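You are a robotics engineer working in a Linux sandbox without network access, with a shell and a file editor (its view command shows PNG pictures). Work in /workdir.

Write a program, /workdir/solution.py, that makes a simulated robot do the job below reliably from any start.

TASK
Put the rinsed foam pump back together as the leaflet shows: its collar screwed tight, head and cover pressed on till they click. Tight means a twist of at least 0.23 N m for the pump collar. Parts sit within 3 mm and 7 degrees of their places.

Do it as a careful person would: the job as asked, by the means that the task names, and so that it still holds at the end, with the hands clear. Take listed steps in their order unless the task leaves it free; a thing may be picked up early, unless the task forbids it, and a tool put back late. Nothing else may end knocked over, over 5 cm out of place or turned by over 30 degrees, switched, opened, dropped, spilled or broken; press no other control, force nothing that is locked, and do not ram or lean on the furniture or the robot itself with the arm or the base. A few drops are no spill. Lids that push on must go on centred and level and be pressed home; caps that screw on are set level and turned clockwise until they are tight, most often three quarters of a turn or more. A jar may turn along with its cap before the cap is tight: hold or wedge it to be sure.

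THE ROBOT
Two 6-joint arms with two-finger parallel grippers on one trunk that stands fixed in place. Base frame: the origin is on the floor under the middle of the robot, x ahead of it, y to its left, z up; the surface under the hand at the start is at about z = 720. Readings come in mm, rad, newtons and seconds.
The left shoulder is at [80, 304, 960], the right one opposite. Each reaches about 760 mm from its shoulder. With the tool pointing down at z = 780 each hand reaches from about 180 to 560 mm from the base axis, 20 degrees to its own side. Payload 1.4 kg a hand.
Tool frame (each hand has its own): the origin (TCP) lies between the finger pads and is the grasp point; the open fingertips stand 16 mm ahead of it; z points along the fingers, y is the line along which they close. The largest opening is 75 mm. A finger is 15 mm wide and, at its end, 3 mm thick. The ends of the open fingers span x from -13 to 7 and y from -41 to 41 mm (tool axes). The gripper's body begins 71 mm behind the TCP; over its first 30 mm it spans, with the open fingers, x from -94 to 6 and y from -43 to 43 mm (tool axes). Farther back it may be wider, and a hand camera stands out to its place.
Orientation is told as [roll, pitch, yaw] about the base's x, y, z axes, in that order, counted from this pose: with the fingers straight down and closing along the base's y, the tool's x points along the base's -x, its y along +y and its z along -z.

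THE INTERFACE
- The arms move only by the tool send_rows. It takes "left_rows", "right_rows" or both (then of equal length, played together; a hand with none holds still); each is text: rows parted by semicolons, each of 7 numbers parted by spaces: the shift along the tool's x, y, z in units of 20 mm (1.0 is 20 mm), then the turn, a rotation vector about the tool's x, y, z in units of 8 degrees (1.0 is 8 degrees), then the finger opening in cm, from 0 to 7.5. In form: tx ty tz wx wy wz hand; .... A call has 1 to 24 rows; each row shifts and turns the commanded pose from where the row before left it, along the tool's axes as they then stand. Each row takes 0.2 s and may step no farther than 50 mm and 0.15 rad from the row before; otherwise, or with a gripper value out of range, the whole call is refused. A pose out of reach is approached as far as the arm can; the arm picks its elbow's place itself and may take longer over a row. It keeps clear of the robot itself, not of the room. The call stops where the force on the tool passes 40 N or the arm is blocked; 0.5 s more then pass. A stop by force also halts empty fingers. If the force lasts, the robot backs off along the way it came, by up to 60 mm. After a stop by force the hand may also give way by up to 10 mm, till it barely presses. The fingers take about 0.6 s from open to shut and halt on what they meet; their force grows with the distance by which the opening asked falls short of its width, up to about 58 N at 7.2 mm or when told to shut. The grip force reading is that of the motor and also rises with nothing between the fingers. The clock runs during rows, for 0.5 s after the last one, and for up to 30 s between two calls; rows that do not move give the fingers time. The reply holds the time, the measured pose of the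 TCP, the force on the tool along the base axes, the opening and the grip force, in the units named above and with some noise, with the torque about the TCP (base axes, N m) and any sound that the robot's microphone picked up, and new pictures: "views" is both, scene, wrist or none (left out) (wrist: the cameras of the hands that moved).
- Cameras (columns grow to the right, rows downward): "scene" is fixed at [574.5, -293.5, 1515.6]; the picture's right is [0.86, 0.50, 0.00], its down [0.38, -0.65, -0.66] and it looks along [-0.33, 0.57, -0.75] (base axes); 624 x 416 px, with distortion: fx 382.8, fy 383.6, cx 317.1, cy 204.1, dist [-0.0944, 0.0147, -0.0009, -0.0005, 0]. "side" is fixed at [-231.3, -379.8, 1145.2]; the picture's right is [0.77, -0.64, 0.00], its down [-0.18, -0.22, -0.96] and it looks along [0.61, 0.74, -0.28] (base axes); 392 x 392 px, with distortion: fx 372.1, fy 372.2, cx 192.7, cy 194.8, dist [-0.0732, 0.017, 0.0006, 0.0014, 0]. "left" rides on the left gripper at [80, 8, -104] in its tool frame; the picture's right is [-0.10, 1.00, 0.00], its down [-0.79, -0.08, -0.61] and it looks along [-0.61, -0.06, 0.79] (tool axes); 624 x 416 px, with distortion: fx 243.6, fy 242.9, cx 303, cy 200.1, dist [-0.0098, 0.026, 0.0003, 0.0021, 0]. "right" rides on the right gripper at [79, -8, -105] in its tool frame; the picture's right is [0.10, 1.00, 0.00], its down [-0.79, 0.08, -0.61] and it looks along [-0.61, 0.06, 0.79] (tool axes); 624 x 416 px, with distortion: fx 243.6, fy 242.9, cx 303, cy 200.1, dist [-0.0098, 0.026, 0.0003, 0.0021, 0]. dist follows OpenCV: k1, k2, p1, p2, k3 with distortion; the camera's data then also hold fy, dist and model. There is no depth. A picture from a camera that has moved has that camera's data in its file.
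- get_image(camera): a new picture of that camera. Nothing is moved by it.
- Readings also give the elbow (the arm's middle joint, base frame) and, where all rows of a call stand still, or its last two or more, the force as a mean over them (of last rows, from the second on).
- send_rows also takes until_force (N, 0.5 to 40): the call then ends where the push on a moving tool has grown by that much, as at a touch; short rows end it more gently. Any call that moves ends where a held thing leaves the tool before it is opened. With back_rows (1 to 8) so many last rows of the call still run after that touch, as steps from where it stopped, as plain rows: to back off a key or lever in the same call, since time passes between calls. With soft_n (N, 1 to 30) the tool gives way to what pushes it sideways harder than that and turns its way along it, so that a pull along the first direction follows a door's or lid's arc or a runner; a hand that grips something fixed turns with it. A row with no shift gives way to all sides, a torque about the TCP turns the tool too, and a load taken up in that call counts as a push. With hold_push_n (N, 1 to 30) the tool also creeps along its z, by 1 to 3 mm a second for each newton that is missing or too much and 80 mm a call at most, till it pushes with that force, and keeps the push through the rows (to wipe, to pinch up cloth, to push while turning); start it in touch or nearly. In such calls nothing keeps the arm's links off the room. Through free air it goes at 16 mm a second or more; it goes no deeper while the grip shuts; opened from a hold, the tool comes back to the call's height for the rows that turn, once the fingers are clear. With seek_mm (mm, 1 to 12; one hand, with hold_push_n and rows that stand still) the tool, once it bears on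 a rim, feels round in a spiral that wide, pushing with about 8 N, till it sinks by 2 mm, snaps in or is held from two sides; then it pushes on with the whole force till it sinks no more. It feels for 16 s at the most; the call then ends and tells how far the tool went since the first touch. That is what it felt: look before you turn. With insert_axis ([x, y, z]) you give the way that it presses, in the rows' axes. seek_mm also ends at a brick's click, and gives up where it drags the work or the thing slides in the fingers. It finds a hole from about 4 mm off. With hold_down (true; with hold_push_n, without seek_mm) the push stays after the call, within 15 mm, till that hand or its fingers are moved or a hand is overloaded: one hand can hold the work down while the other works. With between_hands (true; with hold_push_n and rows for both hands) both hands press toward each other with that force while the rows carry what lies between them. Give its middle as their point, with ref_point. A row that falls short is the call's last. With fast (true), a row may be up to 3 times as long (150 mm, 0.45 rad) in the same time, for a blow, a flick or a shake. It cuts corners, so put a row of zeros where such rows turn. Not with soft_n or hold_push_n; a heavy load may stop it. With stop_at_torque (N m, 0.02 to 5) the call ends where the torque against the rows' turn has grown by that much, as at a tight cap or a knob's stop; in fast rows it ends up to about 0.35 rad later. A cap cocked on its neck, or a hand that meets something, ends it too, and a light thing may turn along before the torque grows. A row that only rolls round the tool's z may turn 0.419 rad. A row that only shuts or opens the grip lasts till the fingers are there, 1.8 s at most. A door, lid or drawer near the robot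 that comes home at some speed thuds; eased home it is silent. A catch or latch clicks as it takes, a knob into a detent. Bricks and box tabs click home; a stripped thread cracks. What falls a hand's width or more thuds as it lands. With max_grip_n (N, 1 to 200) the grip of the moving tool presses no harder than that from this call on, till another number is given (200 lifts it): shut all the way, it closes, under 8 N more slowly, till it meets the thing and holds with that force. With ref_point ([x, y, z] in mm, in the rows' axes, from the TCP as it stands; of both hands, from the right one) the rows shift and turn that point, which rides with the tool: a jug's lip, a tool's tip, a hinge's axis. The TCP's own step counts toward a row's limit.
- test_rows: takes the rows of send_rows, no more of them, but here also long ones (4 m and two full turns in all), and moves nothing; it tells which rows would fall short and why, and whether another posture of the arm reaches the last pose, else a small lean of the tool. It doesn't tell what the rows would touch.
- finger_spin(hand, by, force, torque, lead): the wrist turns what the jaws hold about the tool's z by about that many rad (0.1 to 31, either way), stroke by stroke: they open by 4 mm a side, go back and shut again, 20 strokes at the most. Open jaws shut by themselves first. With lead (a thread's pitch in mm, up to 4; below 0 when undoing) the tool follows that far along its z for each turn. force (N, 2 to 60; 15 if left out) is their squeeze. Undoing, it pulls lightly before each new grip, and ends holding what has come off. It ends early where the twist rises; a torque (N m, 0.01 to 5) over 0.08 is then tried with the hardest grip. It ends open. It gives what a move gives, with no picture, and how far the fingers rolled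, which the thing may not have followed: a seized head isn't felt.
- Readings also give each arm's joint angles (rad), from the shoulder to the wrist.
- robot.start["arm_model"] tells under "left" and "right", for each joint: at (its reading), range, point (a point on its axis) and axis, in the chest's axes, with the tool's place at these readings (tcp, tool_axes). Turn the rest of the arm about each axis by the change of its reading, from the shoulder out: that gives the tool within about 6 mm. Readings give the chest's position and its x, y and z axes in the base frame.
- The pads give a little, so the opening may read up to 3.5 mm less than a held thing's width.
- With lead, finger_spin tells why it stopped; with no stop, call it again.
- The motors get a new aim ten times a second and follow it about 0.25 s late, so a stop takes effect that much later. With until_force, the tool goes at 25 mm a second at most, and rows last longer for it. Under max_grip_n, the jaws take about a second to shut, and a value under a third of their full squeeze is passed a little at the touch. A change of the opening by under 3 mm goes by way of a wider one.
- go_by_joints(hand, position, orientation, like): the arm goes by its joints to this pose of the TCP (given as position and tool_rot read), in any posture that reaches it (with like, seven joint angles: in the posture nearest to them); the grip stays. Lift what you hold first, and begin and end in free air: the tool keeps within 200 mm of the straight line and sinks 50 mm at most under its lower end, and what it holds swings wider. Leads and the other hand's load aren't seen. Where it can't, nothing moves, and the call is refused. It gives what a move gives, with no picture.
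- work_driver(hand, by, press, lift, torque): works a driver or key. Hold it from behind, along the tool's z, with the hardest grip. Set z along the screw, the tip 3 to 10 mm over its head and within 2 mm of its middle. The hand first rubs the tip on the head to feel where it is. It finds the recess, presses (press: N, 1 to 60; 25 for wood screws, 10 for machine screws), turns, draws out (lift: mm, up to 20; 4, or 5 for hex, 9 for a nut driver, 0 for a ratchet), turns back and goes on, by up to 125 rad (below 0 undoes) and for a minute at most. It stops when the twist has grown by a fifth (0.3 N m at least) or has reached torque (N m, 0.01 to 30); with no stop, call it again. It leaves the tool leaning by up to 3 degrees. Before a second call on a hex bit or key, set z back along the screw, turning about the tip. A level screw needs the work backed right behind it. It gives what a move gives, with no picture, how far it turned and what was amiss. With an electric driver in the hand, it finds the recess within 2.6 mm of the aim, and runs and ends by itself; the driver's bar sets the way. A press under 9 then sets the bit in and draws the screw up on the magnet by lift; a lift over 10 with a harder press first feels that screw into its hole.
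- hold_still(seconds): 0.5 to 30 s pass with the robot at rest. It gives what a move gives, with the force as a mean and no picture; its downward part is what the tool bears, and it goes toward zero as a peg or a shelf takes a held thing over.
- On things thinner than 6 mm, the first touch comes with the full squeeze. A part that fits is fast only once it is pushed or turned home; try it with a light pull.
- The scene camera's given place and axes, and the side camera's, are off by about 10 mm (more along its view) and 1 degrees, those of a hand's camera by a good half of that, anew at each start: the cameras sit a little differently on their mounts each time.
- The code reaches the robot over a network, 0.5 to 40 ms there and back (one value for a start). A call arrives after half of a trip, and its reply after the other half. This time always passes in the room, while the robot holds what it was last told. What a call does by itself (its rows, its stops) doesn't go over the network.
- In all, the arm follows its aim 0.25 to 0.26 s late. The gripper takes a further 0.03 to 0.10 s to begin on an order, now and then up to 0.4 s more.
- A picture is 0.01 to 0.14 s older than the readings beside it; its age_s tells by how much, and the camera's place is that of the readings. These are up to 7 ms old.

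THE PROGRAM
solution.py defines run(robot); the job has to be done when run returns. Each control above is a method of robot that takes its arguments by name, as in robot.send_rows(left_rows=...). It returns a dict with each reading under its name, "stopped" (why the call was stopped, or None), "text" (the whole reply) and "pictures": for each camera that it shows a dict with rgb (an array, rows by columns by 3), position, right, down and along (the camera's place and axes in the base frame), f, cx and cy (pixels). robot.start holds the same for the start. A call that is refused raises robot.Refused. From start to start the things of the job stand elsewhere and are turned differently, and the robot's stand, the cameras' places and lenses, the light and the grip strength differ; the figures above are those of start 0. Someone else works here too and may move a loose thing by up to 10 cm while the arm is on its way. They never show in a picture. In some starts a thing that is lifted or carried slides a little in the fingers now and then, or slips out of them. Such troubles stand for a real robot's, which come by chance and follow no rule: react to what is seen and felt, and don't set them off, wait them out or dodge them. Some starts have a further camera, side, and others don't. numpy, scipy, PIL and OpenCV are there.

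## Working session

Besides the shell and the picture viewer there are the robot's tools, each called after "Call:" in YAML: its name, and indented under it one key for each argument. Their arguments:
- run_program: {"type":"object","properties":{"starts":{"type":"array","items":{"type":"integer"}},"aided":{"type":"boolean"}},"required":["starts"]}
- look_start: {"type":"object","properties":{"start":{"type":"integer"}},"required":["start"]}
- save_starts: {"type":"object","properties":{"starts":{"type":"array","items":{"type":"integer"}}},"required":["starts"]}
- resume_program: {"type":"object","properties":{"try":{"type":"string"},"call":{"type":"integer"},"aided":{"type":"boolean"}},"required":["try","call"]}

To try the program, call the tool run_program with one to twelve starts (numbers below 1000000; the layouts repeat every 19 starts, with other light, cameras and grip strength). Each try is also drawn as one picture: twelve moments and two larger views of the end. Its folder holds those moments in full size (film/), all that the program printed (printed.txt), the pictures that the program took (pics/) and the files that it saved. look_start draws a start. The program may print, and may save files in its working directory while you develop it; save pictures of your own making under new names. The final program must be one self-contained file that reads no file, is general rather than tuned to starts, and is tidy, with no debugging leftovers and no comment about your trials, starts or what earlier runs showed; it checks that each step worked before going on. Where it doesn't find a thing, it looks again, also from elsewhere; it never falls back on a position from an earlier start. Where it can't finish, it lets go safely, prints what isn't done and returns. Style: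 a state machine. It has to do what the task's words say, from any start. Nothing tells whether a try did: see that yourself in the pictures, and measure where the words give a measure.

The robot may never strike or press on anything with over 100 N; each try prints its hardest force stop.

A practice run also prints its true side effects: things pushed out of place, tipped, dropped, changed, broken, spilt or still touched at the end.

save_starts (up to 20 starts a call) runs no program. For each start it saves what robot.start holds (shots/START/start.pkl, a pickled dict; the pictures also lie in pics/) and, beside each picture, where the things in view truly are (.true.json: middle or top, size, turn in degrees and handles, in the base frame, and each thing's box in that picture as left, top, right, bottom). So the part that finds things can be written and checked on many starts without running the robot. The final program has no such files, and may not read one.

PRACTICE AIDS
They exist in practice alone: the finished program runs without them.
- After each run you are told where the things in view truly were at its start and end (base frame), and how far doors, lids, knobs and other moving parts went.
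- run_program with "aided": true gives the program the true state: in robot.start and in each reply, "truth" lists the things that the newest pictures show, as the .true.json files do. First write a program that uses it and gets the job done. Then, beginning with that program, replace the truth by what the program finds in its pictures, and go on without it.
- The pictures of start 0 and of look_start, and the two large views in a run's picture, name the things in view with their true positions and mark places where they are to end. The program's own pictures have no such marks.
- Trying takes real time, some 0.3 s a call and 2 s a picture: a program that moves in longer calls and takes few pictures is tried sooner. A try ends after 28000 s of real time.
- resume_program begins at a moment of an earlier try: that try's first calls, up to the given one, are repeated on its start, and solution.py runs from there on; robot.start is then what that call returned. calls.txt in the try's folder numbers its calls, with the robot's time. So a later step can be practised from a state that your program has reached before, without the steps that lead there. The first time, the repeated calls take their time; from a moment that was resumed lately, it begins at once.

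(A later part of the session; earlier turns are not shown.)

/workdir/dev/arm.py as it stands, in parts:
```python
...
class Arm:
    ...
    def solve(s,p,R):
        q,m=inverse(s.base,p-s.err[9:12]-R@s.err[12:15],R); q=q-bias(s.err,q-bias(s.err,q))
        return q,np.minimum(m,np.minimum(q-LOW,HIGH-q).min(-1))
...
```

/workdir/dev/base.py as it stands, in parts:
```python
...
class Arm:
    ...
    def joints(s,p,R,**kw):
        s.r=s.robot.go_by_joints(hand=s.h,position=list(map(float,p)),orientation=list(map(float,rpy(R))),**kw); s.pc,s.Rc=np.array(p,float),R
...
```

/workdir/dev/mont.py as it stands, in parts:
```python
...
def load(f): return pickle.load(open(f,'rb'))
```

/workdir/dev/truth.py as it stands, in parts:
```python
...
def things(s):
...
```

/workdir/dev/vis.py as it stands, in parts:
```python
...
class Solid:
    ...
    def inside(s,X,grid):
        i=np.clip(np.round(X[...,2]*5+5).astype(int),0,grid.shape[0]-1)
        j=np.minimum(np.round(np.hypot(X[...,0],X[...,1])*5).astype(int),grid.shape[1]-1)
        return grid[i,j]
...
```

```bash
mkdir -p /workdir/dev/src; cd /workdir/dev/src; cat > 1_geometry.py <<'EOF'
"""Puts a foam pump back together with two arms.

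The hand cameras survey the table; the same pictures calibrate the soft arms. Each part is then
picked, measured in the hand against the pump by both cameras, lowered in, and checked. Lengths are
in mm, angles in rad, and positions in the base frame unless a name says otherwise.
"""
from dataclasses import dataclass, replace
from itertools import product

import cv2
import numpy as np
from scipy.optimize import least_squares
from scipy.spatial.transform import Rotation

TABLE = 720.0
UP = np.array([0.0, 0.0, 1.0])
DOWN = np.diag([-1.0, 1.0, -1.0])


class Setback(Exception):
    """A step did not work out; the state machine looks again and retries."""


# ---------------------------------------------------------------- geometry

def norm(v):
    return np.linalg.norm(v, axis=-1)


def unit(v):
    return v / np.maximum(norm(v), 1e-9)[..., None]


def turn(vector):
    return Rotation.from_rotvec(vector).as_matrix()


def turn_vector(matrix):
    return Rotation.from_matrix(matrix).as_rotvec()


def about(axis, angle):
    angle = np.asarray(angle, float)
    rot = np.zeros(angle.shape + (3, 3))
    i, j = (axis + 1) % 3, (axis + 2) % 3
    rot[..., axis, axis] = 1
    rot[..., i, i] = rot[..., j, j] = np.cos(angle)
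    rot[..., j, i], rot[..., i, j] = np.sin(angle), -np.sin(angle)
    return rot


def facing(yaw, lean=0.0, roll=0.0):
    """Tool axes with the fingers leaning from straight down toward the heading yaw."""
    return about(2, yaw) @ about(1, -np.asarray(lean)) @ about(0, roll) @ DOWN


def frame(axis):
    """Some right-handed axes whose z is the given one."""
    x = unit(np.cross([0, 1, 0] if abs(axis[1]) < 0.9 else [1, 0, 0], axis))
    return np.c_[x, np.cross(axis, x), axis]


def angle_between(a, b):
    return np.arctan2(norm(np.cross(a, b)), a @ b)


def grid(*axes):
    return np.stack(np.meshgrid(*axes, indexing="ij"), -1).reshape(-1, len(axes)).astype(float)


def span(half, step):
    return np.arange(-int(half / step), int(half / step) + 1) * step


# ---------------------------------------------------------------- the arm's build

JOINT_LOW = np.array([-2.5, -1.536, -1.536, -3.107, -1.536, -2.059])
JOINT_HIGH = np.array([2.5, 2.059, 1.483, -0.035, 1.536, 2.059])
LINKS = np.array([264.0, np.hypot(245, 60), 74.0])
ELBOW_BEND = np.arctan2(245, 60)
TO_WRIST = np.array([-44.0, 0.0, -166.2])
FINGERTIP = 16.0
ERROR_SPREAD = np.repeat([4.0, 2.0, 10.0, 1.0], [6, 3, 3, 3])


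def forward(base, q):
    """TCP, tool axes, and the places of shoulder, elbow and the two wrist joints."""
    pitch = np.cumsum(q[..., 1:4], -1) + [0, ELBOW_BEND, np.pi]
    zero = np.zeros(q.shape[:-1] + (1,))
    out = 20 + np.concatenate([zero, np.cumsum(LINKS * np.sin(pitch), -1)], -1)
    high = np.concatenate([zero, np.cumsum(LINKS * np.cos(pitch), -1)], -1)
    chain = base + np.stack([out * np.cos(q[..., :1]), out * np.sin(q[..., :1]), high], -1)
    rot = (about(2, q[..., 0]) @ about(1, pitch[..., 2] - np.pi)
           @ about(0, q[..., 4]) @ about(2, q[..., 5]) @ DOWN)
    return chain[..., 3, :] - rot @ TO_WRIST, rot, chain


def inverse(base, tcp, rot):
    wrist = tcp + rot @ TO_WRIST - base
    heading = np.arctan2(wrist[..., 1], wrist[..., 0])
    m = about(2, -heading) @ rot @ DOWN
    pitch = np.arctan2(m[..., 0, 2], m[..., 2, 2])
    out = norm(wrist[..., :2]) - 20 + LINKS[2] * np.sin(pitch)
    high = wrist[..., 2] + LINKS[2] * np.cos(pitch)
    upper, fore = LINKS[:2]
    bend = np.arccos(np.clip((out ** 2 + high ** 2 - upper ** 2 - fore ** 2) / (2 * upper * fore), -1, 1))
    shoulder = np.arctan2(out, high) - np.arctan2(fore * np.sin(bend), upper + fore * np.cos(bend))
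    elbow = bend - ELBOW_BEND
    return np.stack([heading, shoulder, elbow, pitch - shoulder - elbow,
                     -np.arcsin(np.clip(m[..., 1, 2], -1, 1)), np.arctan2(m[..., 1, 0], m[..., 1, 1])], -1)


def joint_room(q):
    """How far the joints are from their limits and the elbow from being stretched."""
    return np.minimum(np.minimum(q - JOINT_LOW, JOINT_HIGH - q).min(-1), q[..., 2] + ELBOW_BEND - 0.4)


def joint_error(error, q):
    """What the true joints differ from the read ones: six offsets and three sags, in 0.01 rad."""
    tcp, rot, chain = forward(np.zeros(3), q)
    weight = tcp + rot @ [-44, 0, -120]
    out = np.stack([np.cos(q[..., 0]), np.sin(q[..., 0]), 0 * q[..., 0]], -1)
    lever = ((weight[..., None, :] - chain[..., :3, :]) * out[..., None, :]).sum(-1) / 300
    change = np.zeros(q.shape) + error[:6]
    change[..., 1:4] += error[6:9] * (lever - [0.9, 0.5, 0])
    return change / 100


def finger_balls():
    """Balls (x, y, z, radius) that fill the finger on the tool's +y side when it is shut."""
    balls = []
    for z in (13.5, 8, 1, -8, -19, -32, -47, -61):
        far = np.interp(z, [-62, -42, 16], [-94, -57, -6.5])
        radius = np.interp(z, [-53, -11, 16], [12.5, 3.7, 2.0])
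        count = 2 + int((6.6 - far) / (2 * radius + 6))
        balls += [(x, radius, z, radius) for x in np.linspace(6.6 - radius, far + radius, count)]
    return np.array(balls)


FINGER_BALLS = finger_balls()
PALM_BALLS = np.vstack([np.c_[grid([-81, -56, -31, -6], [-31, 0, 31], [-86]), np.full(12, 17.0)],
                        [(-44, 0, -125, 40), (-44, 0, -160, 42)]])
CAMERA_BALLS = np.array([(86, 0, -113, 24), (50, 0, -125, 10), (20, 0, -130, 10)], float)

# The outlines of the two fingers as the left hand's camera sees them when they are shut.
FINGER_OUTLINES = np.array([
    [(6.88, -24.8, -59.48), (6.57, -25.04, -52.77), (6.62, -7.36, -10.89), (6.46, -2.81, 15.36),
     (6.75, -0.11, 16.69), (-6.76, 0.32, 15.32), (-56.66, -2.73, -41.62)],
    [(4.31, 24.9, -60.95), (5.98, 23.6, -48.44), (6.57, 7.35, -10.92), (6.44, 2.81, 15.36),
     (6.74, 0.16, 16.66), (-6.8, -0.34, 15.3), (-46.93, 1.91, -30.59)]])


def hand_balls(gap):
    """Groups of balls in tool axes: two fingers, the palm, the camera."""
    finger = FINGER_BALLS + [0, gap / 2, 0, 0]
    return [finger, finger * [1, -1, 1, 1], PALM_BALLS, CAMERA_BALLS]


def link_balls(chain):
    """Balls along the upper arm, the forearm and the wrist, with the wrist's motor."""
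    elbow, knuckle, wrist = chain[..., 1, :], chain[..., 2, :], chain[..., 3, :]
    along = unit(knuckle - elbow)
    level = unit((knuckle - chain[..., 0, :]) * [1, 1, 0])
    side = np.cross(UP, level)
    back = np.cross(along, side)
    motor = np.cross(unit(wrist - knuckle), side)
    centres = [chain[..., 0, :] * (1 - f) + elbow * f for f in (0.5, 0.75, 1)]
    centres += [elbow * (1 - f) + knuckle * f + back * 50 * (1 - f) for f in (0.15, 0.35, 0.55, 0.78, 1)]
    centres += [wrist, wrist + motor * 58]
    centres = np.stack(centres, -2)
    return np.concatenate([centres, np.full(centres.shape[:-1] + (1,), 44.0)], -1)


def carried(balls, tcp, rot):
    """Balls in tool axes, placed at one pose or at many."""
    centres = tcp[..., None, :] + balls[:, :3] @ np.swapaxes(rot, -1, -2)
    return np.concatenate([centres, np.broadcast_to(balls[:, 3:], centres.shape[:-1] + (1,))], -1)


EOF
cat > 2_parts.py <<'EOF'
# ---------------------------------------------------------------- the parts

class Kind:
    """A part as a solid of revolution.

    The profile, (radius, height), runs from the foot up the outside and down the inside. The tint
    is the mix of red, green and blue in which the part is brighter than its surroundings (none for
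    a part that is told by its fine texture), and contrast is by about how much at least.
    """

    def __init__(self, name, profile, tint, contrast, clear=False):
        self.name, self.contrast, self.clear = name, contrast, clear
        self.profile = np.array(profile, float)
        self.tint = None if tint is None else np.array(tint, np.float32)
        self.radius, self.height = self.profile.max(0)
        section = np.zeros((int(self.height * 5) + 12, int(self.radius * 5) + 12), np.uint8)
        corners = self.profile - (self.profile[:, :1] == 0) * [1, 0]
        cv2.fillPoly(section, [np.round((corners * 5 + [0, 5]) * 16).astype(np.int32)], 1, shift=4)
        self.section = section > 0
        self.core = cv2.erode(section, np.ones((3, 3), np.uint8), borderType=cv2.BORDER_REPLICATE) > 0
        self.known_edges = {}

    def radius_at(self, low, high):
        rows = self.section[max(int(low * 5) + 5, 0):max(int(high * 5) + 6, 0)]
        return np.nonzero(rows.any(0))[0].max() / 5 if rows.any() else 0.0

    def hit(self, section, starts, ways, reach):
        points = starts[:, None] + reach[None, :, None] * ways[:, None]
        row = np.clip(np.round(points[..., 2] * 5 + 5).astype(int), 0, section.shape[0] - 1)
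        column = np.minimum(np.round(norm(points[..., :2]) * 5).astype(int), section.shape[1] - 1)
        return section[row, column].any(1)

    def edges(self, eye):
        """Points, tangents and outward ways (zero off the outline) of the edges seen from eye."""
        sight = eye - UP * self.height / 2
        key = (round(np.arctan2(sight[2], norm(sight[:2])) / 0.03), round(np.log(max(norm(sight), 60)) / 0.06))
        if key not in self.known_edges:
            rise, distance = key[0] * 0.03, np.exp(key[1] * 0.06)
            spot = distance * np.array([abs(np.cos(rise)), 0, np.sin(rise)]) + UP * self.height / 2
            self.known_edges[key] = self.trace_edges(spot, distance / 100)
        return self.known_edges[key] @ about(2, np.arctan2(eye[1], eye[0])).T

    def trace_edges(self, eye, step):
        def swept(pairs, angles):
            return np.stack(np.broadcast_arrays(pairs[..., 0] * np.cos(angles), pairs[..., 0] * np.sin(angles),
                                                pairs[..., 1]), -1)

        runs = np.diff(self.profile, axis=0)
        normals = unit(runs[:, ::-1] * [1, -1])
        found = []
        for k, (start, run, normal) in enumerate(zip(self.profile, runs, normals)):
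            cosine = (start[0] - normal[1] * (eye[2] - start[1]) / max(normal[0], 1e-6)) / eye[0]
            if normal[0] > 1e-3 and abs(cosine) < 1:
                count = max(1, int(norm(run) / step))
                line = start + (np.arange(count)[:, None] + 0.5) / count * run
                for angle in np.arccos(cosine) * np.array([[1], [-1]]) * np.ones(count):
                    found.append([swept(line, angle), swept(unit(run), angle), swept(normal, angle)])
            before = normals[k - 1]
            if k and start[0] > 0 and before[0] * normal[1] > before[1] * normal[0]:
                count = max(6, int(2 * np.pi * start[0] / step))
                angle = (np.arange(count) + 0.5) * 2 * np.pi / count
                ring = swept(start, angle)
                lit = [((eye - ring) * swept(n, angle)).sum(1) > 0 for n in (before, normal)]
                rim = lit[0] != lit[1]
                keep = rim | (lit[0] & lit[1] & (before @ normal < 0.8))
                tangent = swept(np.array([1.0, 0]), angle + np.pi / 2)
                found.append([ring[keep], tangent[keep], (swept(before + normal, angle) * rim[:, None])[keep]])
        points, tangents, normals = np.concatenate(found, 1)
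        sight = unit(eye - points)
        reach = np.arange(0.8, np.hypot(self.height, 2 * self.radius), 0.8)
        outward = unit(np.cross(tangents, sight))
        outward *= np.sign((outward * normals).sum(1))[:, None]
        outward[self.hit(self.section, points + 0.8 * outward, sight, np.r_[-reach, reach])] = 0
        return np.array([points, tangents, outward])[:, ~self.hit(self.core, points, sight, reach)]

    def rests(self):
        """Ways to lie on the table other than upright: the axis' slope and the middle's height."""
        hull = cv2.convexHull(np.vstack([self.profile, self.profile * [-1, 1]]).astype(np.float32))[:, 0]
        middle = np.array([0, self.height / 2])
        found = []
        for a, b in zip(hull, np.roll(hull, -1, 0)):
            inward = unit((b - a)[::-1] * [1, -1])
            inward *= np.sign(inward @ (middle - a))
            if norm(b - a) > 0.3 * self.height and inward[0] >= 0 and inward[1] < 0.9:
                found.append((np.arccos(np.clip(inward[1], -1, 1)), inward @ (middle - a)))
        return found


GREY = (0.33, 0.33, 0.33)
BOTTLE = Kind("bottle", [(0, 0), (27, 0), (29, 2), (29, 88.5), (26, 96), (19.2, 102.5), (19.2, 118), (16.6, 118),
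                         (16.6, 100), (26, 88), (26, 3), (0, 3)], GREY, 0.1)
BARREL = Kind("barrel", [(0, 0), (3, 0), (3, 42), (7.5, 44), (7.5, 72), (16, 76), (16, 106), (19, 106), (19, 114),
                         (14.3, 114), (14.3, 80), (5.5, 76), (5.5, 50), (0, 50)], (-1, 0, 1), 0.15)
SPRING = Kind("spring", [(0, 0), (5, 0), (5, 36), (0, 36)], None, 0.1)
PIN = Kind("pin", [(0, 0), (1, 0), (2.5, 3), (2.5, 26), (5, 26), (5, 28.5), (2.7, 28.5), (2.7, 44), (1.5, 46), (0, 46)],
           (1, -0.5, -0.5), 0.15)
PISTON = Kind("piston", [(0, 0), (13.5, 0), (13.5, 10), (6.2, 10), (6.2, 47.2), (4, 47.2), (4, 12), (0, 12)],
              (-0.5, 1, -0.5), 0.1)
COLLAR = Kind("collar", [(20.5, 0), (25.2, 0), (25.2, 14.4), (23, 14.4), (23, 24), (10, 24), (10, 30.3), (6.8, 30.3),
                         (6.8, 20.5), (20.5, 20.5), (20.5, 0)], (0.5, 0.5, -1), 0.2)
MESH = Kind("mesh", [(0, 0), (3.5, 0), (3.5, 10), (6, 10), (6, 20), (0, 20)], (1, 0, -1), 0.2)
HEAD = Kind("head", [(6.3, 0), (9.2, 0), (9.2, 20), (15.5, 22), (15.5, 28), (14, 29.4), (0, 29.4), (0, 21), (6.3, 21),
                     (6.3, 0)], (-0.33, -0.33, -0.33), 0.15)
COVER = Kind("cover", [(0, 0), (26, 0), (26, 52), (24, 54), (0, 54)], GREY, 0.03, clear=True)
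HOUSING = Kind("housing", [(0, 0), (29, 0), (29, 115), (22, 127), (0, 130)], GREY, 0.05, clear=True)

# The leaflet's order, with the height of each part's foot over the table in the finished pump.
SEAT = {BOTTLE: 0.0, BARREL: 12.0, SPRING: 62.0, PIN: 72.0, PISTON: 100.5, COLLAR: 105.8, MESH: 138.0,
        HEAD: 137.0, COVER: 120.2}
HOLDER_PLATE, HOLDER_RAIL = 5.0, 20.0


@dataclass
class Body:
    """A part where it is believed to be. What lies under floor is hidden in something else."""
    kind: Kind
    middle: np.ndarray
    axis: np.ndarray
    floor: float = -np.inf
    score: float = 0.0

    def at(self, height):
        return self.middle + self.axis * (height - self.kind.height / 2)

    @property
    def upright(self):
        return self.axis[2] > 0.94


def standing(kind, xy, foot=0.0, floor=-np.inf):
    return Body(kind, np.array([xy[0], xy[1], TABLE + foot + kind.height / 2]), UP, TABLE + floor)


EOF
cat > 3_vision.py <<'EOF'
# ---------------------------------------------------------------- pictures

class Lens:
    def __init__(self, picture):
        self.focal = np.array([picture["f"], picture.get("fy", picture["f"])], float)
        self.centre = np.array([picture["cx"], picture["cy"]], float)
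        self.bend = picture.get("dist", [0.0] * 5)

    def pixels(self, points):
        depth = np.maximum(points[..., 2], 0.3 * norm(points[..., :2]) + 1e-6)
        x, y = points[..., 0] / depth, points[..., 1] / depth
        r = x * x + y * y
        k1, k2, p1, p2, k3 = self.bend
        gain = 1 + r * (k1 + r * (k2 + r * k3))
        return np.stack([x * gain + 2 * p1 * x * y + p2 * (r + 2 * x * x),
                         y * gain + p1 * (r + 2 * y * y) + 2 * p2 * x * y], -1) * self.focal + self.centre

    def ray(self, pixel):
        ray = np.r_[(pixel - self.centre) / self.focal, 1.0]
        for _ in range(12):
            ray[:2] += 0.8 * (pixel - self.pixels(ray)) / self.focal
        return unit(ray)


def sample(image, pixels, outside=0.0):
    flat = pixels.reshape(-1, 2).astype(np.float32)
    padded = np.vstack([flat, np.zeros((1024 - len(flat) % 1024, 2), np.float32)]).reshape(-1, 1024, 2)
    values = cv2.remap(image, padded, None, cv2.INTER_LINEAR, borderValue=outside)
    return values.ravel()[:len(flat)].reshape(pixels.shape[:-1])


def find_edges(image, pixels, normals, reach, signed=True):
    """Along each normal, the offset of the image's nearest steep fall, and its steepness."""
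    steps = span(reach + 1.5, 0.5)
    lines = pixels[:, None] + steps[None, :, None] * normals[:, None]
    beside = 0.8 * normals[:, None, ::-1] * [1, -1]
    values = (2 * sample(image, lines) + sample(image, lines + beside) + sample(image, lines - beside)) / 4
    fall = values[:, :-2] - values[:, 2:]
    fall = (fall[:, :-2] + 2 * fall[:, 1:-1] + fall[:, 2:]) / 4
    fall = fall if signed else np.abs(fall)
    steps = steps[3:-3]
    before, here, after = fall[:, :-2], fall[:, 1:-1], fall[:, 2:]
    merit = np.where((here >= before) & (here >= after), here, 0) * np.exp(-0.5 * (steps / reach) ** 2)
    best = np.arange(len(pixels)), merit.argmax(1)
    offset = steps[best[1]] + 0.25 * (before - after)[best] / np.minimum((before - 2 * here + after)[best], -1e-6)
    found = merit[best] > 0
    return offset * found, here[best] * found


def find_mount(picture, eye, axes, side, gap):
    """Corrects a hand camera's place in its tool frame by the outline of the fingers."""
    lens = Lens(picture)
    dark = -np.log(picture["rgb"].astype(np.float32).mean(2) + 20)
    points, tangents, hands = [], [], []
    for outline, way in zip(FINGER_OUTLINES, (-1, 1)):
        corners = (outline + [0, way * gap / 2, 0]) * [1, side, 1]
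        for a, b in zip(corners, corners[1:]):
            count = int(np.clip(norm(b - a) / 3.5, 1, 14))
            points += [a + f * (b - a) for f in (np.arange(count) + 1.5) / (count + 2)]
            tangents += [unit(b - a)] * count
            hands += [-way * side] * count
    points, tangents, hands = np.array(points), np.array(tangents), np.array(hands)

    def outline_at(change):
        rot = axes @ turn(change[3:] / 100)
        pixels = lens.pixels((points - eye - change[:3]) @ rot)
        along = unit(lens.pixels((points + 0.1 * tangents - eye - change[:3]) @ rot) - pixels)
        return pixels, along[:, ::-1] * [1, -1] * hands[:, None]

    shifts = grid(span(14, 1.5), span(14, 1.5), span(24, 2)) @ axes.T
    pixels, normals = lens.pixels((points - eye - shifts[:, None]) @ axes), outline_at(np.zeros(6))[1]
    soft = cv2.GaussianBlur(dark, (0, 0), 1.5)
    merit = np.minimum(sample(soft, pixels - 3 * normals) - sample(soft, pixels + 3 * normals), 0.6).mean(1)
    change = np.r_[shifts[merit.argmax()], 0, 0, 0]
    dark = -picture["rgb"].astype(np.float32).mean(2)
    for reach in (6, 4, 3, 2, 1.5):
        pixels, normals = outline_at(change)
        offset, steep = find_edges(dark, pixels, normals, reach)
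        found = pixels + offset[:, None] * normals
        change = least_squares(
            lambda c: np.r_[((outline_at(c)[0] - found) * normals).sum(1) * (steep > 6), c[:3] / 30, c[3:] / 3],
            change, loss="cauchy", f_scale=0.15 * reach).x
    return eye + change[:3], axes @ turn(change[3:] / 100)


class View:
    """A picture of a hand's camera, with the robot's own parts masked out."""

    def __init__(self, picture, arm, other):
        self.lens, self.arm, self.joints = Lens(picture), arm, arm.joints()
        self.shift = np.zeros(3)
        self.update()
        hidden = np.zeros(picture["rgb"].shape[:2], np.uint8)
        for balls in arm.outline()[:3] + other.outline():
            balls = balls[(balls[:, :3] - self.eye) @ self.axes[:, 2] > 15]
            if len(balls):
                ring = about(2, np.arange(12) * np.pi / 6)[:, :, 0] @ self.axes.T
                rim = self.project(balls[:, None, :3] + (balls[:, None, 3:] + 0.7) * ring).reshape(-1, 2)
                cv2.fillConvexPoly(hidden, cv2.convexHull(np.clip(rim, -3000, 3000).astype(np.int32)), 1)
        hidden[[0, -1]] = hidden[:, [0, -1]] = 1
        self.open = 1 - cv2.dilate(hidden, np.ones((5, 5), np.uint8)).astype(np.float32)
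        rgb = picture["rgb"].astype(np.float32)
        lit = rgb[::3, ::3][rgb[::3, ::3].min(2) >= np.percentile(rgb[::3, ::3].min(2), 55)] + 1
        white = np.median(lit / lit.mean(1, keepdims=True), 0) * max(np.percentile(lit.mean(1), 25), 30)
        self.rgb = (rgb / white).astype(np.float32)
        self.channels = {}

    def update(self):
        """Places the camera by the arm's present calibration."""
        tcp, rot = self.arm.true_pose(self.joints)
        self.eye, self.axes = tcp + rot @ self.arm.eye + self.shift, rot @ self.arm.eye_axes

    def project(self, points):
        return self.lens.pixels((points - self.eye) @ self.axes)

    def shows(self, points):
        return sample(self.open, self.project(points)) > 0.5

    def channel(self, tint, blur=0.0):
        key = None if tint is None else tuple(tint), blur
        if key not in self.channels:
            if blur:
                image = cv2.GaussianBlur(self.channel(tint), (0, 0), blur)
            elif tint is None:
                image = 8 * np.sqrt(np.maximum(cv2.cornerMinEigenVal(np.log(self.rgb.mean(2) + 0.3), 3), 0))
                image = cv2.GaussianBlur(np.minimum(image, 0.5), (0, 0), 1.0)
            else:
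                image = self.rgb @ np.float32(tint)
            self.channels[key] = image
        return self.channels[key]

    def normals(self, points, tangents, outward):
        """Pixels of edge points and their normals in the picture, outward where that is known."""
        pixels = self.project(points)
        normals = unit(self.project(points + 0.1 * tangents) - pixels)[:, ::-1] * [1, -1]
        inward = ((self.project(points + 0.1 * outward) - pixels) * normals).sum(1) < 0
        return pixels, np.where(inward[:, None], -normals, normals)

    def edges_of(self, body):
        axes, foot = frame(body.axis), body.at(0)
        points, tangents, outward = body.kind.edges((self.eye - foot) @ axes) @ axes.T
        keep = foot[2] + points[:, 2] > body.floor
        return foot + points[keep], tangents[keep], outward[keep]

    def covered(self, points, body):
        """Which points lie behind an opaque body."""
        axes, foot = frame(body.axis), body.at(0)
        sight = (self.eye - points) @ axes
        reach = np.arange(1.5, 160, 1.5)
        return body.kind.hit(body.kind.section, (points - foot) @ axes, unit(sight), reach) & (not body.kind.clear)


# ---------------------------------------------------------------- finding things

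def match(views, edges_in, tint, contrast, shifts, most=60):
    """How well an outline fits the pictures at each shift: 1 for a clear edge all round in many views."""
    total, weight = np.zeros(len(shifts)), np.zeros(len(shifts))
    for view in views:
        points, tangents, outward = edges_in(view)
        chosen = np.nonzero(outward.any(1))[0]
        if len(chosen) < 4 or not view.shows(points[chosen].mean(0) + shifts[::7]).any():
            continue
        chosen = chosen[np.linspace(0, len(chosen) - 1, min(most, len(chosen))).astype(int)]
        normals = 1.6 * view.normals(points[chosen], tangents[chosen], outward[chosen])[1]
        pixels = view.project((points[chosen] + shifts[:, None]).astype(np.float32))
        image, seen = view.channel(tint, 1.0), sample(view.open, pixels)
        step = np.tanh((sample(image, pixels - normals) - sample(image, pixels + normals)) / contrast)
        share = min(1.0, 300 / norm(points.mean(0) - view.eye)) ** 2
        total += share * (step * seen).mean(1)
        weight += share * seen.mean(1)
    return total / (weight + 0.3)


def best_shift(views, body, shifts):
    merit = match(views, lambda view: view.edges_of(body), body.kind.tint, body.kind.contrast, shifts)
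    return replace(body, middle=body.middle + shifts[merit.argmax()], score=merit.max())


def measure(view, body, reach, others):
    """Edge points of a body, the normals and pixels at which they are found, and their weights."""
    points, tangents, outward = view.edges_of(body)
    keep = view.shows(points) & (outward.any(1) | (reach < 2 and body.kind.tint is not None))
    for other in others:
        keep[keep] = ~view.covered(points[keep], other)
    outline = outward[keep].any(1)
    if outline.sum() < 4:
        return None
    pixels, normals = view.normals(points[keep], tangents[keep], outward[keep])
    offset, steep = find_edges(view.channel(body.kind.tint), pixels, normals, reach)
    inner_offset, inner_steep = find_edges(view.channel(GREY), pixels, normals, reach, signed=False)
    usual = max(0.6 * np.percentile(steep[outline], 70), 0.25 * body.kind.contrast)
    weights = np.where(outline, np.clip(steep / usual, 0, 1), 0.4 * np.clip(inner_steep / 0.06, 0, 1)) ** 2
    found = pixels + np.where(outline, offset, inner_offset)[:, None] * normals
    return points[keep], normals, found, weights, outline


def fit(views, bodies, spreads, loose=(), reaches=(5, 3.5, 2.5, 1.5, 1.5)):
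    """Moves bodies onto the edges in the views, and the cameras of the loose views with them.

    spreads holds for each body how far its middle may be off in x, y and z, and its axis in rad.
    Each body comes back with the share of its outline that was found as its score.
    """
    start, bodies = bodies, [replace(body) for body in bodies]
    stiff = 1 / np.concatenate([np.r_[s, s[3], s[3]] for s in spreads] + [np.full(3, 3.0) for _ in loose]) ** 2
    for reach in reaches:
        hits, counts = np.zeros(len(bodies)), np.zeros(len(bodies))
        matrix = np.diag(stiff)
        pull = stiff * np.concatenate([np.r_[was.middle - now.middle, np.cross(now.axis, was.axis)]
                                       for was, now in zip(start, bodies)] + [-view.shift for view in loose])
        slopes, misses, weights = [np.zeros((0, len(stiff)))], [np.zeros(0)], [np.zeros(0)]
        for (k, body), view in product(enumerate(bodies), views):
            edges = measure(view, body, reach, bodies[:k] + bodies[k + 1:])
            if edges is None:
                continue
            points, normals, found, weight, outline = edges
            pixels = view.project(points)
            gain = np.stack([((view.project(points + 0.1 * e) - pixels) * normals).sum(1) * 10 for e in np.eye(3)], 1)
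            slope = np.zeros((len(points), len(stiff)))
            slope[:, 6 * k:6 * k + 6] = np.c_[gain, np.cross(points - body.middle, gain)]
            if view in loose:
                column = 6 * len(bodies) + 3 * loose.index(view)
                slope[:, column:column + 3] = -gain
            miss = ((found - pixels) * normals).sum(1)
            slopes, misses, weights = slopes + [slope], misses + [miss], weights + [weight]
            hits[k] += ((np.abs(miss) < 1.0) & (weight > 0.25) & outline).sum()
            counts[k] += outline.sum()
        slopes, misses, weights = np.vstack(slopes), np.concatenate(misses), np.concatenate(weights)
        change = np.zeros(len(stiff))
        for _ in range(4):
            trust = weights / (1 + ((misses - slopes @ change) / (0.3 * reach)) ** 2)
            change = np.linalg.solve(matrix + slopes.T @ (slopes * trust[:, None]), pull + slopes.T @ (trust * misses))
        for k, body in enumerate(bodies):
            body.middle = body.middle + change[6 * k:6 * k + 3]
            body.axis = turn(change[6 * k + 3:6 * k + 6]) @ body.axis
            body.score = hits[k] / (counts[k] + 3)
        for view, step in zip(loose, change[6 * len(bodies):].reshape(-1, 3)):
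            view.shift = view.shift + step
            view.update()
    return bodies


def as_laid_out(kind, xy):
    """A part the way it is put ready: upright, and the pin in its holder."""
    return standing(kind, xy, HOLDER_PLATE, HOLDER_RAIL + 2) if kind is PIN else standing(kind, xy)


def colour_masks(view):
    red, green, blue = np.moveaxis(view.rgb, 2, 0)
    light = red + green + blue + 0.25
    warm, leaf = (red - green) / light, (green - blue) / light
    return {PISTON: (green - np.maximum(red, blue)) / light > 0.06,
            COLLAR: (leaf > 0.14) & (green > 0.66 * red),
            MESH: (warm + leaf > 0.2) & (green < 0.62 * red) & (leaf > 0.06),
            PIN: (warm > 0.13) & (leaf < 0.04)}


def coloured_parts(view):
    """The standing, strongly coloured parts in a single picture whose camera may be well off."""
    found = []
    for kind, mask in colour_masks(view).items():
        _, _, stats, centres = cv2.connectedComponentsWithStats((mask & (view.open > 0.5)).astype(np.uint8))
        for area, centre in zip(stats[1:, 4], centres[1:]):
            ray = view.axes @ view.lens.ray(centre)
            if area < 8 or ray[2] > -0.3:
                continue
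            body = as_laid_out(kind, (0, 0))
            level = body.middle[2] + (10 if kind is PIN else 0)
            distance = (level - view.eye[2]) / ray[2]
            size = area * (distance / view.lens.focal[0]) ** 2 * (ray @ view.axes[:, 2]) ** 3
            if 0.5 < size / (np.pi * kind.radius ** 2) < 4:
                body.middle[:2] = (view.eye + distance * ray)[:2]
                body = best_shift([view], body, grid(span(10, 1), span(10, 1), [0]))
                body, = fit([view], [body], [(10, 10, 10, 0.01)], reaches=(2.5, 1.5, 1.5))
                if body.score > 0.55:
                    found.append(body)
    return found


def bearing(view, body):
    return view, body.kind, body.middle, view.project(body.middle)


def adjust(arms, bearings):
    """Fits the arms' errors so that all bearings of a standing part meet in one place."""
    kinds = list(dict.fromkeys(kind for _, kind, _, _ in bearings))
    heights = [as_laid_out(kind, (0, 0)).middle[2] for kind in kinds]
    places = [np.median([middle[:2] for _, k, middle, _ in bearings if k is kind], 0) for kind in kinds]
    groups = [[b for b in bearings if b[0].arm is arm] for arm in arms]

    def misses(x):
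        middles = np.c_[x[30:].reshape(-1, 2), heights]
        out = []
        for arm, error, group in zip(arms, x[:30].reshape(2, 15), groups):
            out.append(0.3 * error / ERROR_SPREAD)
            if group:
                tcp, rot = arm.true_pose(np.array([b[0].joints for b in group]), error)
                sight = middles[[kinds.index(b[1]) for b in group]] - tcp - rot @ arm.eye
                pixels = group[0][0].lens.pixels((sight[:, None] @ rot @ arm.eye_axes)[:, 0])
                out.append((pixels - [b[3] for b in group]).ravel())
        return np.concatenate(out)

    x = np.concatenate([arm.error for arm in arms] + places)
    for loss, scale in (("soft_l1", 3.0), ("cauchy", 1.0)):
        x = least_squares(misses, x, loss=loss, f_scale=scale).x
    for arm, error in zip(arms, x[:30].reshape(2, 15)):
        arm.error = error
    return dict(zip(kinds, x[30:].reshape(-1, 2)))


def agreeing(bearings, within):
    """For each kind, the largest group of bearings that point to about one place."""
    kept = []
    for kind in dict.fromkeys(b[1] for b in bearings):
        own = [b for b in bearings if b[1] is kind]
        places = np.array([b[2][:2] for b in own])
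        near = norm(places[:, None] - places) < within
        kept += [b for b, close in zip(own, near[near.sum(1).argmax()]) if close and near.sum(1).max() > 1]
    return kept


EOF
```

```text
(no output)
```

```bash
cd /workdir/dev/src; cat > 4_scene.py <<'EOF'
def tiles(region, size=50):
    (x0, y0), (x1, y1) = region
    return grid(np.arange(x0 + size / 2, x1 + size / 2, size), np.arange(y0 + size / 2, y1 + size / 2, size))


def spots(views, kind, region, count):
    """Places on the table where most views show a patch like the part, whichever way it lies."""
    (x0, y0), (x1, y1) = region
    xs, ys = np.arange(x0, x1, 3.0), np.arange(y0, y1, 3.0)
    points = grid(xs, ys, [TABLE + min(kind.radius, kind.height / 2)]).reshape(len(xs), len(ys), 3)
    total, weight = 0.0, 0.5
    for view in views:
        pixels = view.project(points)
        seen = sample(view.open, pixels) * (norm(points - view.eye) < 520)
        image = sample(view.channel(kind.tint, 1.0), pixels) * seen
        fine, wide = (cv2.GaussianBlur(image, (0, 0), s) / (cv2.GaussianBlur(seen, (0, 0), s) + 1e-3)
                      for s in (kind.radius / 8, 4 + kind.radius / 2.5))
        total, weight = total + seen * np.tanh((fine - wide) / (2 * kind.contrast)), weight + seen
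    merit = cv2.GaussianBlur(total / weight, (0, 0), kind.radius / 6)
    found = []
    for _ in range(count):
        found.append(points.reshape(-1, 3)[merit.argmax(), :2])
        merit[norm(points[..., :2] - found[-1]) < 15 + kind.radius] = -1
    return found


def other_ways(kind, xy):
    """A part lying or upside down, with the bulk of its outline over xy."""
    widths = np.array([kind.radius_at(h, h) for h in np.arange(kind.height)])
    bulk = widths ** 2 @ np.arange(kind.height) / (widths ** 2).sum() - kind.height / 2
    for slope, level in kind.rests():
        if slope > 2.9 and kind is SPRING:
            continue
        for heading in [0.0] if slope > 2.9 else np.arange(24) * np.pi / 12:
            axis = np.array([np.sin(slope) * np.cos(heading), np.sin(slope) * np.sin(heading), np.cos(slope)])
            yield Body(kind, np.r_[xy - bulk * axis[:2], TABLE + level], axis)


def nearest_views(views, body, count=6):
    ends = np.array([body.at(0), body.middle, body.at(body.kind.height)])
    return sorted((view for view in views if view.shows(ends).any()),
                  key=lambda view: norm(view.eye - body.middle) + 150 * (~view.shows(ends)).sum())[:count]


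def refine(views, body):
    """A rough find, fitted to the nearest views and scored anew."""
    views = nearest_views(views, body)
    spread = (6, 6, 0.7, 0.004) if abs(body.axis[2]) > 0.99 else (6, 6, 2.5, 0.15)
    body, = fit(views, [body], [spread], reaches=(3.5, 2.5, 1.5, 1.5))
    return best_shift(views, body, np.zeros((1, 3)))


def find_standing(views, kind, region, allowed):
    """Candidates for an upright part, the best first."""
    shifts = grid(span(25, 2.5), span(25, 2.5), [0])
    found = [best_shift(views, as_laid_out(kind, xy), shifts) for xy in tiles(region)]
    return sorted(filter(allowed, found), key=lambda body: -body.score)


def find_fallen(views, kind, region, allowed):
    """Candidates for a part that is not upright, the best first."""
    found = []
    for xy in [xy for xy in spots(views, kind, region, 25) if allowed(standing(kind, xy))][:5]:
        near = nearest_views(views, standing(kind, xy), 5)
        shifts = grid(span(15, 2.5), span(15, 2.5), [0])
        found += [best_shift(near, body, shifts) for body in other_ways(kind, xy)]
    return sorted(found, key=lambda body: -body.score)


def outline_of(corners, step):
    """Edge points, tangents and outward ways of a flat polygon."""
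    corners = np.array(corners, float)
    found = []
    for a, b in zip(corners, np.roll(corners, -1, 0)):
        along = unit(b - a)
        away = a - corners.mean(0)
        count = max(1, int(norm(b - a) / step))
        found += [(a + f * (b - a), along, unit(away - along * (away @ along))) for f in (np.arange(count) + 0.5) / count]
    return np.array(found).transpose(1, 0, 2)


def best_placing(views, outlines, places, headings, shifts):
    """Score, origin and axes at which outlines, each with its tint, fit the views best."""
    best = -1.0, None, None
    for place, heading in product(places, headings):
        axes = about(2, heading)
        merit = 0
        for edges, tint in outlines:
            placed = edges @ axes.T + np.array([place, np.zeros(3), np.zeros(3)])[:, None]
            merit = merit + match(views, lambda _: placed, tint, 0.15, shifts) / len(outlines)
        if merit.max() > best[0]:
            best = merit.max(), place + shifts[merit.argmax()], axes
    return best


def find_holder(views, pin):
    """The holder's origin under the pin, and its axes with x toward the cage."""
    plate = outline_of([(-70, -30, 5), (160, -30, 5), (160, 30, 5), (-70, 30, 5)], 10)
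    cage = outline_of([(100, -30, 84), (160, -30, 84), (160, 30, 84), (100, 30, 84)], 8)
    origin = np.r_[pin.middle[:2], TABLE]
    return best_placing(views, [(plate, GREY), (cage, GREY)], [origin], np.arange(180) * np.pi / 90,
                        grid(span(3, 3), span(3, 3), [0]))[1:]


LEAFLET_WIDTH, LEAFLET_SLOPE = 420.0, unit(np.array([193.0, 0, 265]))


def find_leaflet(views, region):
    """Score, middle of the lower edge and axes of the leaflet, found by the yellow disc on it."""
    middle = np.array([0, -132, 0]) + 52 * LEAFLET_SLOPE
    disc = outline_of([middle + 33 * (np.cos(a) * LEAFLET_SLOPE + [0, np.sin(a), 0])
                       for a in np.arange(30) * np.pi / 15], 20), COLLAR.tint
    half = np.array([0, LEAFLET_WIDTH / 2, 0])
    sheet = outline_of([half, -half, 120 * LEAFLET_SLOPE - half, 120 * LEAFLET_SLOPE + half], 12), GREY
    places = [np.r_[xy - middle[:2], TABLE] for xy in tiles(region, 60)]
    _, origin, _ = best_placing(views, [disc], places, [0.0], grid(span(30, 3), span(30, 3), [0]))
    turned = [best_placing(views, [disc, sheet], [origin + (middle - about(2, a) @ middle)], [a],
                           grid(span(8, 2), span(8, 2), [0])) for a in span(0.15, 0.015)]
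    return max(turned, key=lambda placing: placing[0])


EOF
cat > 6_arm.py <<'EOF'
class Link:
    def __init__(self, robot):
        self.robot, self.reply = robot, robot.start


class Arm:
    """One arm: its readings, its calibration and its motions."""

    def __init__(self, link, name):
        self.link, self.name = link, name
        self.side = 1 if name == "left" else -1
        self.base = np.array(link.reply["chest position"]) + [60, 300 * self.side, 0]
        self.error = np.zeros(15)
        self.opening = min(75.0, self.read("finger_gap"))
        picture = link.reply["pictures"][name]
        tcp, rot = self.reading()
        axes = np.array([picture["right"], picture["down"], picture["along"]]).T
        self.eye, self.eye_axes = find_mount(picture, rot.T @ (picture["position"] - tcp), rot.T @ axes,
                                             self.side, self.read("finger_gap"))

    def read(self, what):
        return self.link.reply[self.name + "_" + what]

    def reading(self):
        return np.array(self.read("position"), float), Rotation.from_euler("xyz", self.read("tool_rot")).as_matrix() @ DOWN

    def joints(self):
        return inverse(self.base, *self.reading())

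    def true_pose(self, q, error=None):
        error = self.error if error is None else error
        tcp, rot, _ = forward(self.base, q + joint_error(error, q))
        return tcp + error[9:12] + rot @ error[12:], rot

    def pose(self):
        return self.true_pose(self.joints())

    def outline(self):
        """The arm as it stands, in groups of balls whose convex hulls cover it."""
        q = self.joints()
        links = link_balls(forward(self.base, q + joint_error(self.error, q))[2])
        hand = [carried(balls, *self.pose()) for balls in hand_balls(max(self.read("finger_gap"), 0))]
        return hand + [links[2:8], links[7:]]
EOF
cat > ../build.sh <<'EOF'
#!/bin/sh
cd /workdir/dev; cat src/[0-9]*.py > pump.py
EOF
chmod +x ../build.sh; ../build.sh; cd ..; cat > t_survey.py <<'EOF'
import sys,time,pickle; sys.path.insert(0,'/workdir/dev')
from pump import *; from truth import things
np.set_printoptions(suppress=True,linewidth=200,precision=1)
def calibrated(s,log=None):
    S=pickle.load(open(f'/workdir/dev/surveys/{s}.pkl','rb'))
    class R: start=S[0]
    link=Link(R); arms=[Arm(link,'left'),Arm(link,'right')]; views=[]
    for r in S:
        link.reply=r
        for a,o in (arms,arms[::-1]):
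            if a.name in r['pictures']: views.append(View(r['pictures'][a.name],a,o))
    B=[bearing(v,b) for v in views for b in coloured_parts(v)]; B2=agreeing(B,45)
    P=adjust(arms,B2)
    for v in views: v.update()
    if log is not None: log+=[B,B2]
    return arms,views,P
if __name__=='__main__':
  for s in map(int,sys.argv[1:]):
    t=time.time(); log=[]; arms,views,P=calibrated(s,log); T=things(s); B,B2=log
    res=np.array([norm(b[0].project(as_laid_out(b[1],P[b[1]]).middle)-b[3]) for b in B2])
    print(s,'t%.0f'%(time.time()-t),len(B),[sum(b[0].arm is a for b in B2) for a in arms],'res med %.2f max %.1f'%(np.median(res),res.max()),{k.name:(sum(b[1] is k for b in B2),np.round(p-T[k.name][0]['centre'][:2],1).tolist()) for k,p in P.items()})
EOF
(python3 t_survey.py 0 1 2 3 4 5 6 7 8 9 > /tmp/a.txt 2>&1 &  python3 t_survey.py 10 11 12 13 14 15 16 17 18 > /tmp/b.txt 2>&1; wait); cat /tmp/a.txt /tmp/b.txt
```

```text
0 t8 53 [21, 18] res med 0.46 max 1.9 {'piston': (12, [4.9, -9.5]), 'collar': (12, [-2.8, -12.6]), 'pin': (5, [6.4, -8.6]), 'mesh': (10, [4.6, -14.0])}
1 t7 50 [22, 26] res med 0.51 max 2.1 {'piston': (11, [-11.4, -1.1]), 'collar': (13, [-10.8, -1.2]), 'pin': (12, [-12.5, 1.8]), 'mesh': (12, [-11.5, 0.4])}
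2 t5 60 [26, 28] res med 0.46 max 2.8 {'piston': (13, [-3.7, -5.0]), 'collar': (15, [-4.4, -4.4]), 'mesh': (12, [-2.3, -4.8]), 'pin': (14, [-1.1, -1.1])}
3 t6 58 [27, 25] res med 0.48 max 3.8 {'piston': (14, [-3.9, -9.1]), 'collar': (15, [-3.8, -8.3]), 'pin': (11, [-3.0, -5.1]), 'mesh': (12, [-3.1, -8.1])}
4 t5 56 [26, 23] res med 0.58 max 1.8 {'piston': (15, [-7.7, 1.3]), 'collar': (14, [-8.7, 0.8]), 'mesh': (11, [-8.2, -0.0]), 'pin': (9, [-9.5, 1.2])}
5 t5 48 [30, 15] res med 0.53 max 2.7 {'collar': (13, [-17.8, -4.7]), 'mesh': (12, [-14.2, -5.3]), 'pin': (6, [-13.0, -0.9]), 'piston': (14, [-15.1, -5.0])}
6 t4 52 [14, 26] res med 0.46 max 2.0 {'collar': (12, [15.1, -6.7]), 'mesh': (11, [18.0, -10.2]), 'pin': (9, [19.4, -4.5]), 'piston': (8, [11.2, -14.1])}
7 t4 55 [25, 22] res med 0.58 max 2.1 {'piston': (14, [-3.6, -11.7]), 'collar': (15, [-7.6, -11.9]), 'mesh': (7, [3.3, -7.2]), 'pin': (11, [0.3, -7.5])}
8 t3 49 [21, 22] res med 0.53 max 1.5 {'piston': (13, [-1.9, -2.5]), 'collar': (11, [-1.8, -2.7]), 'pin': (11, [-0.1, -2.6]), 'mesh': (8, [-1.4, -3.4])}
9 t3 44 [18, 19] res med 0.49 max 2.4 {'mesh': (12, [10.1, 0.3]), 'pin': (11, [10.8, 1.4]), 'piston': (7, [9.2, 1.0]), 'collar': (7, [8.1, -1.8])}
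10 t7 47 [22, 22] res med 0.29 max 0.8 {'piston': (11, [-1.1, -1.6]), 'collar': (11, [-3.8, -4.2]), 'pin': (12, [-2.3, -1.9]), 'mesh': (10, [-3.0, -4.6])}
11 t7 53 [25, 27] res med 0.62 max 1.9 {'piston': (15, [-4.1, -1.0]), 'collar': (12, [-6.6, -1.7]), 'mesh': (13, [-5.0, -1.6]), 'pin': (12, [-4.5, 0.3])}
12 t5 48 [18, 27] res med 0.45 max 1.4 {'piston': (10, [4.0, -6.6]), 'collar': (11, [5.7, -2.6]), 'mesh': (10, [4.3, -1.2]), 'pin': (14, [9.7, 0.9])}
13 t5 52 [22, 23] res med 0.39 max 1.5 {'piston': (12, [-1.0, -3.2]), 'collar': (11, [-1.7, -3.1]), 'mesh': (12, [-0.7, -3.2]), 'pin': (10, [0.3, -2.6])}
14 t5 49 [20, 24] res med 0.48 max 2.3 {'piston': (10, [11.1, -7.0]), 'collar': (12, [0.2, -6.6]), 'pin': (13, [8.3, -5.7]), 'mesh': (9, [5.3, -11.1])}
15 t5 51 [18, 28] res med 0.54 max 2.3 {'piston': (11, [13.7, -12.8]), 'collar': (15, [3.8, -15.2]), 'pin': (12, [9.7, -12.1]), 'mesh': (8, [9.5, -7.6])}
16 t5 52 [20, 18] res med 0.44 max 1.4 {'piston': (4, [-11.4, -0.0]), 'collar': (14, [-12.8, -1.8]), 'mesh': (12, [-13.0, -1.6]), 'pin': (8, [-13.0, -1.6])}
17 t5 47 [24, 18] res med 0.47 max 1.9 {'piston': (14, [-5.8, 8.2]), 'pin': (7, [-12.6, 8.6]), 'collar': (14, [-9.5, 6.7]), 'mesh': (7, [-14.2, 10.2])}
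18 t5 51 [21, 21] res med 0.68 max 1.8 {'piston': (14, [-2.3, -2.9]), 'pin': (11, [-2.1, -0.0]), 'collar': (5, [-3.0, -3.5]), 'mesh': (12, [-1.8, -3.0])}
```

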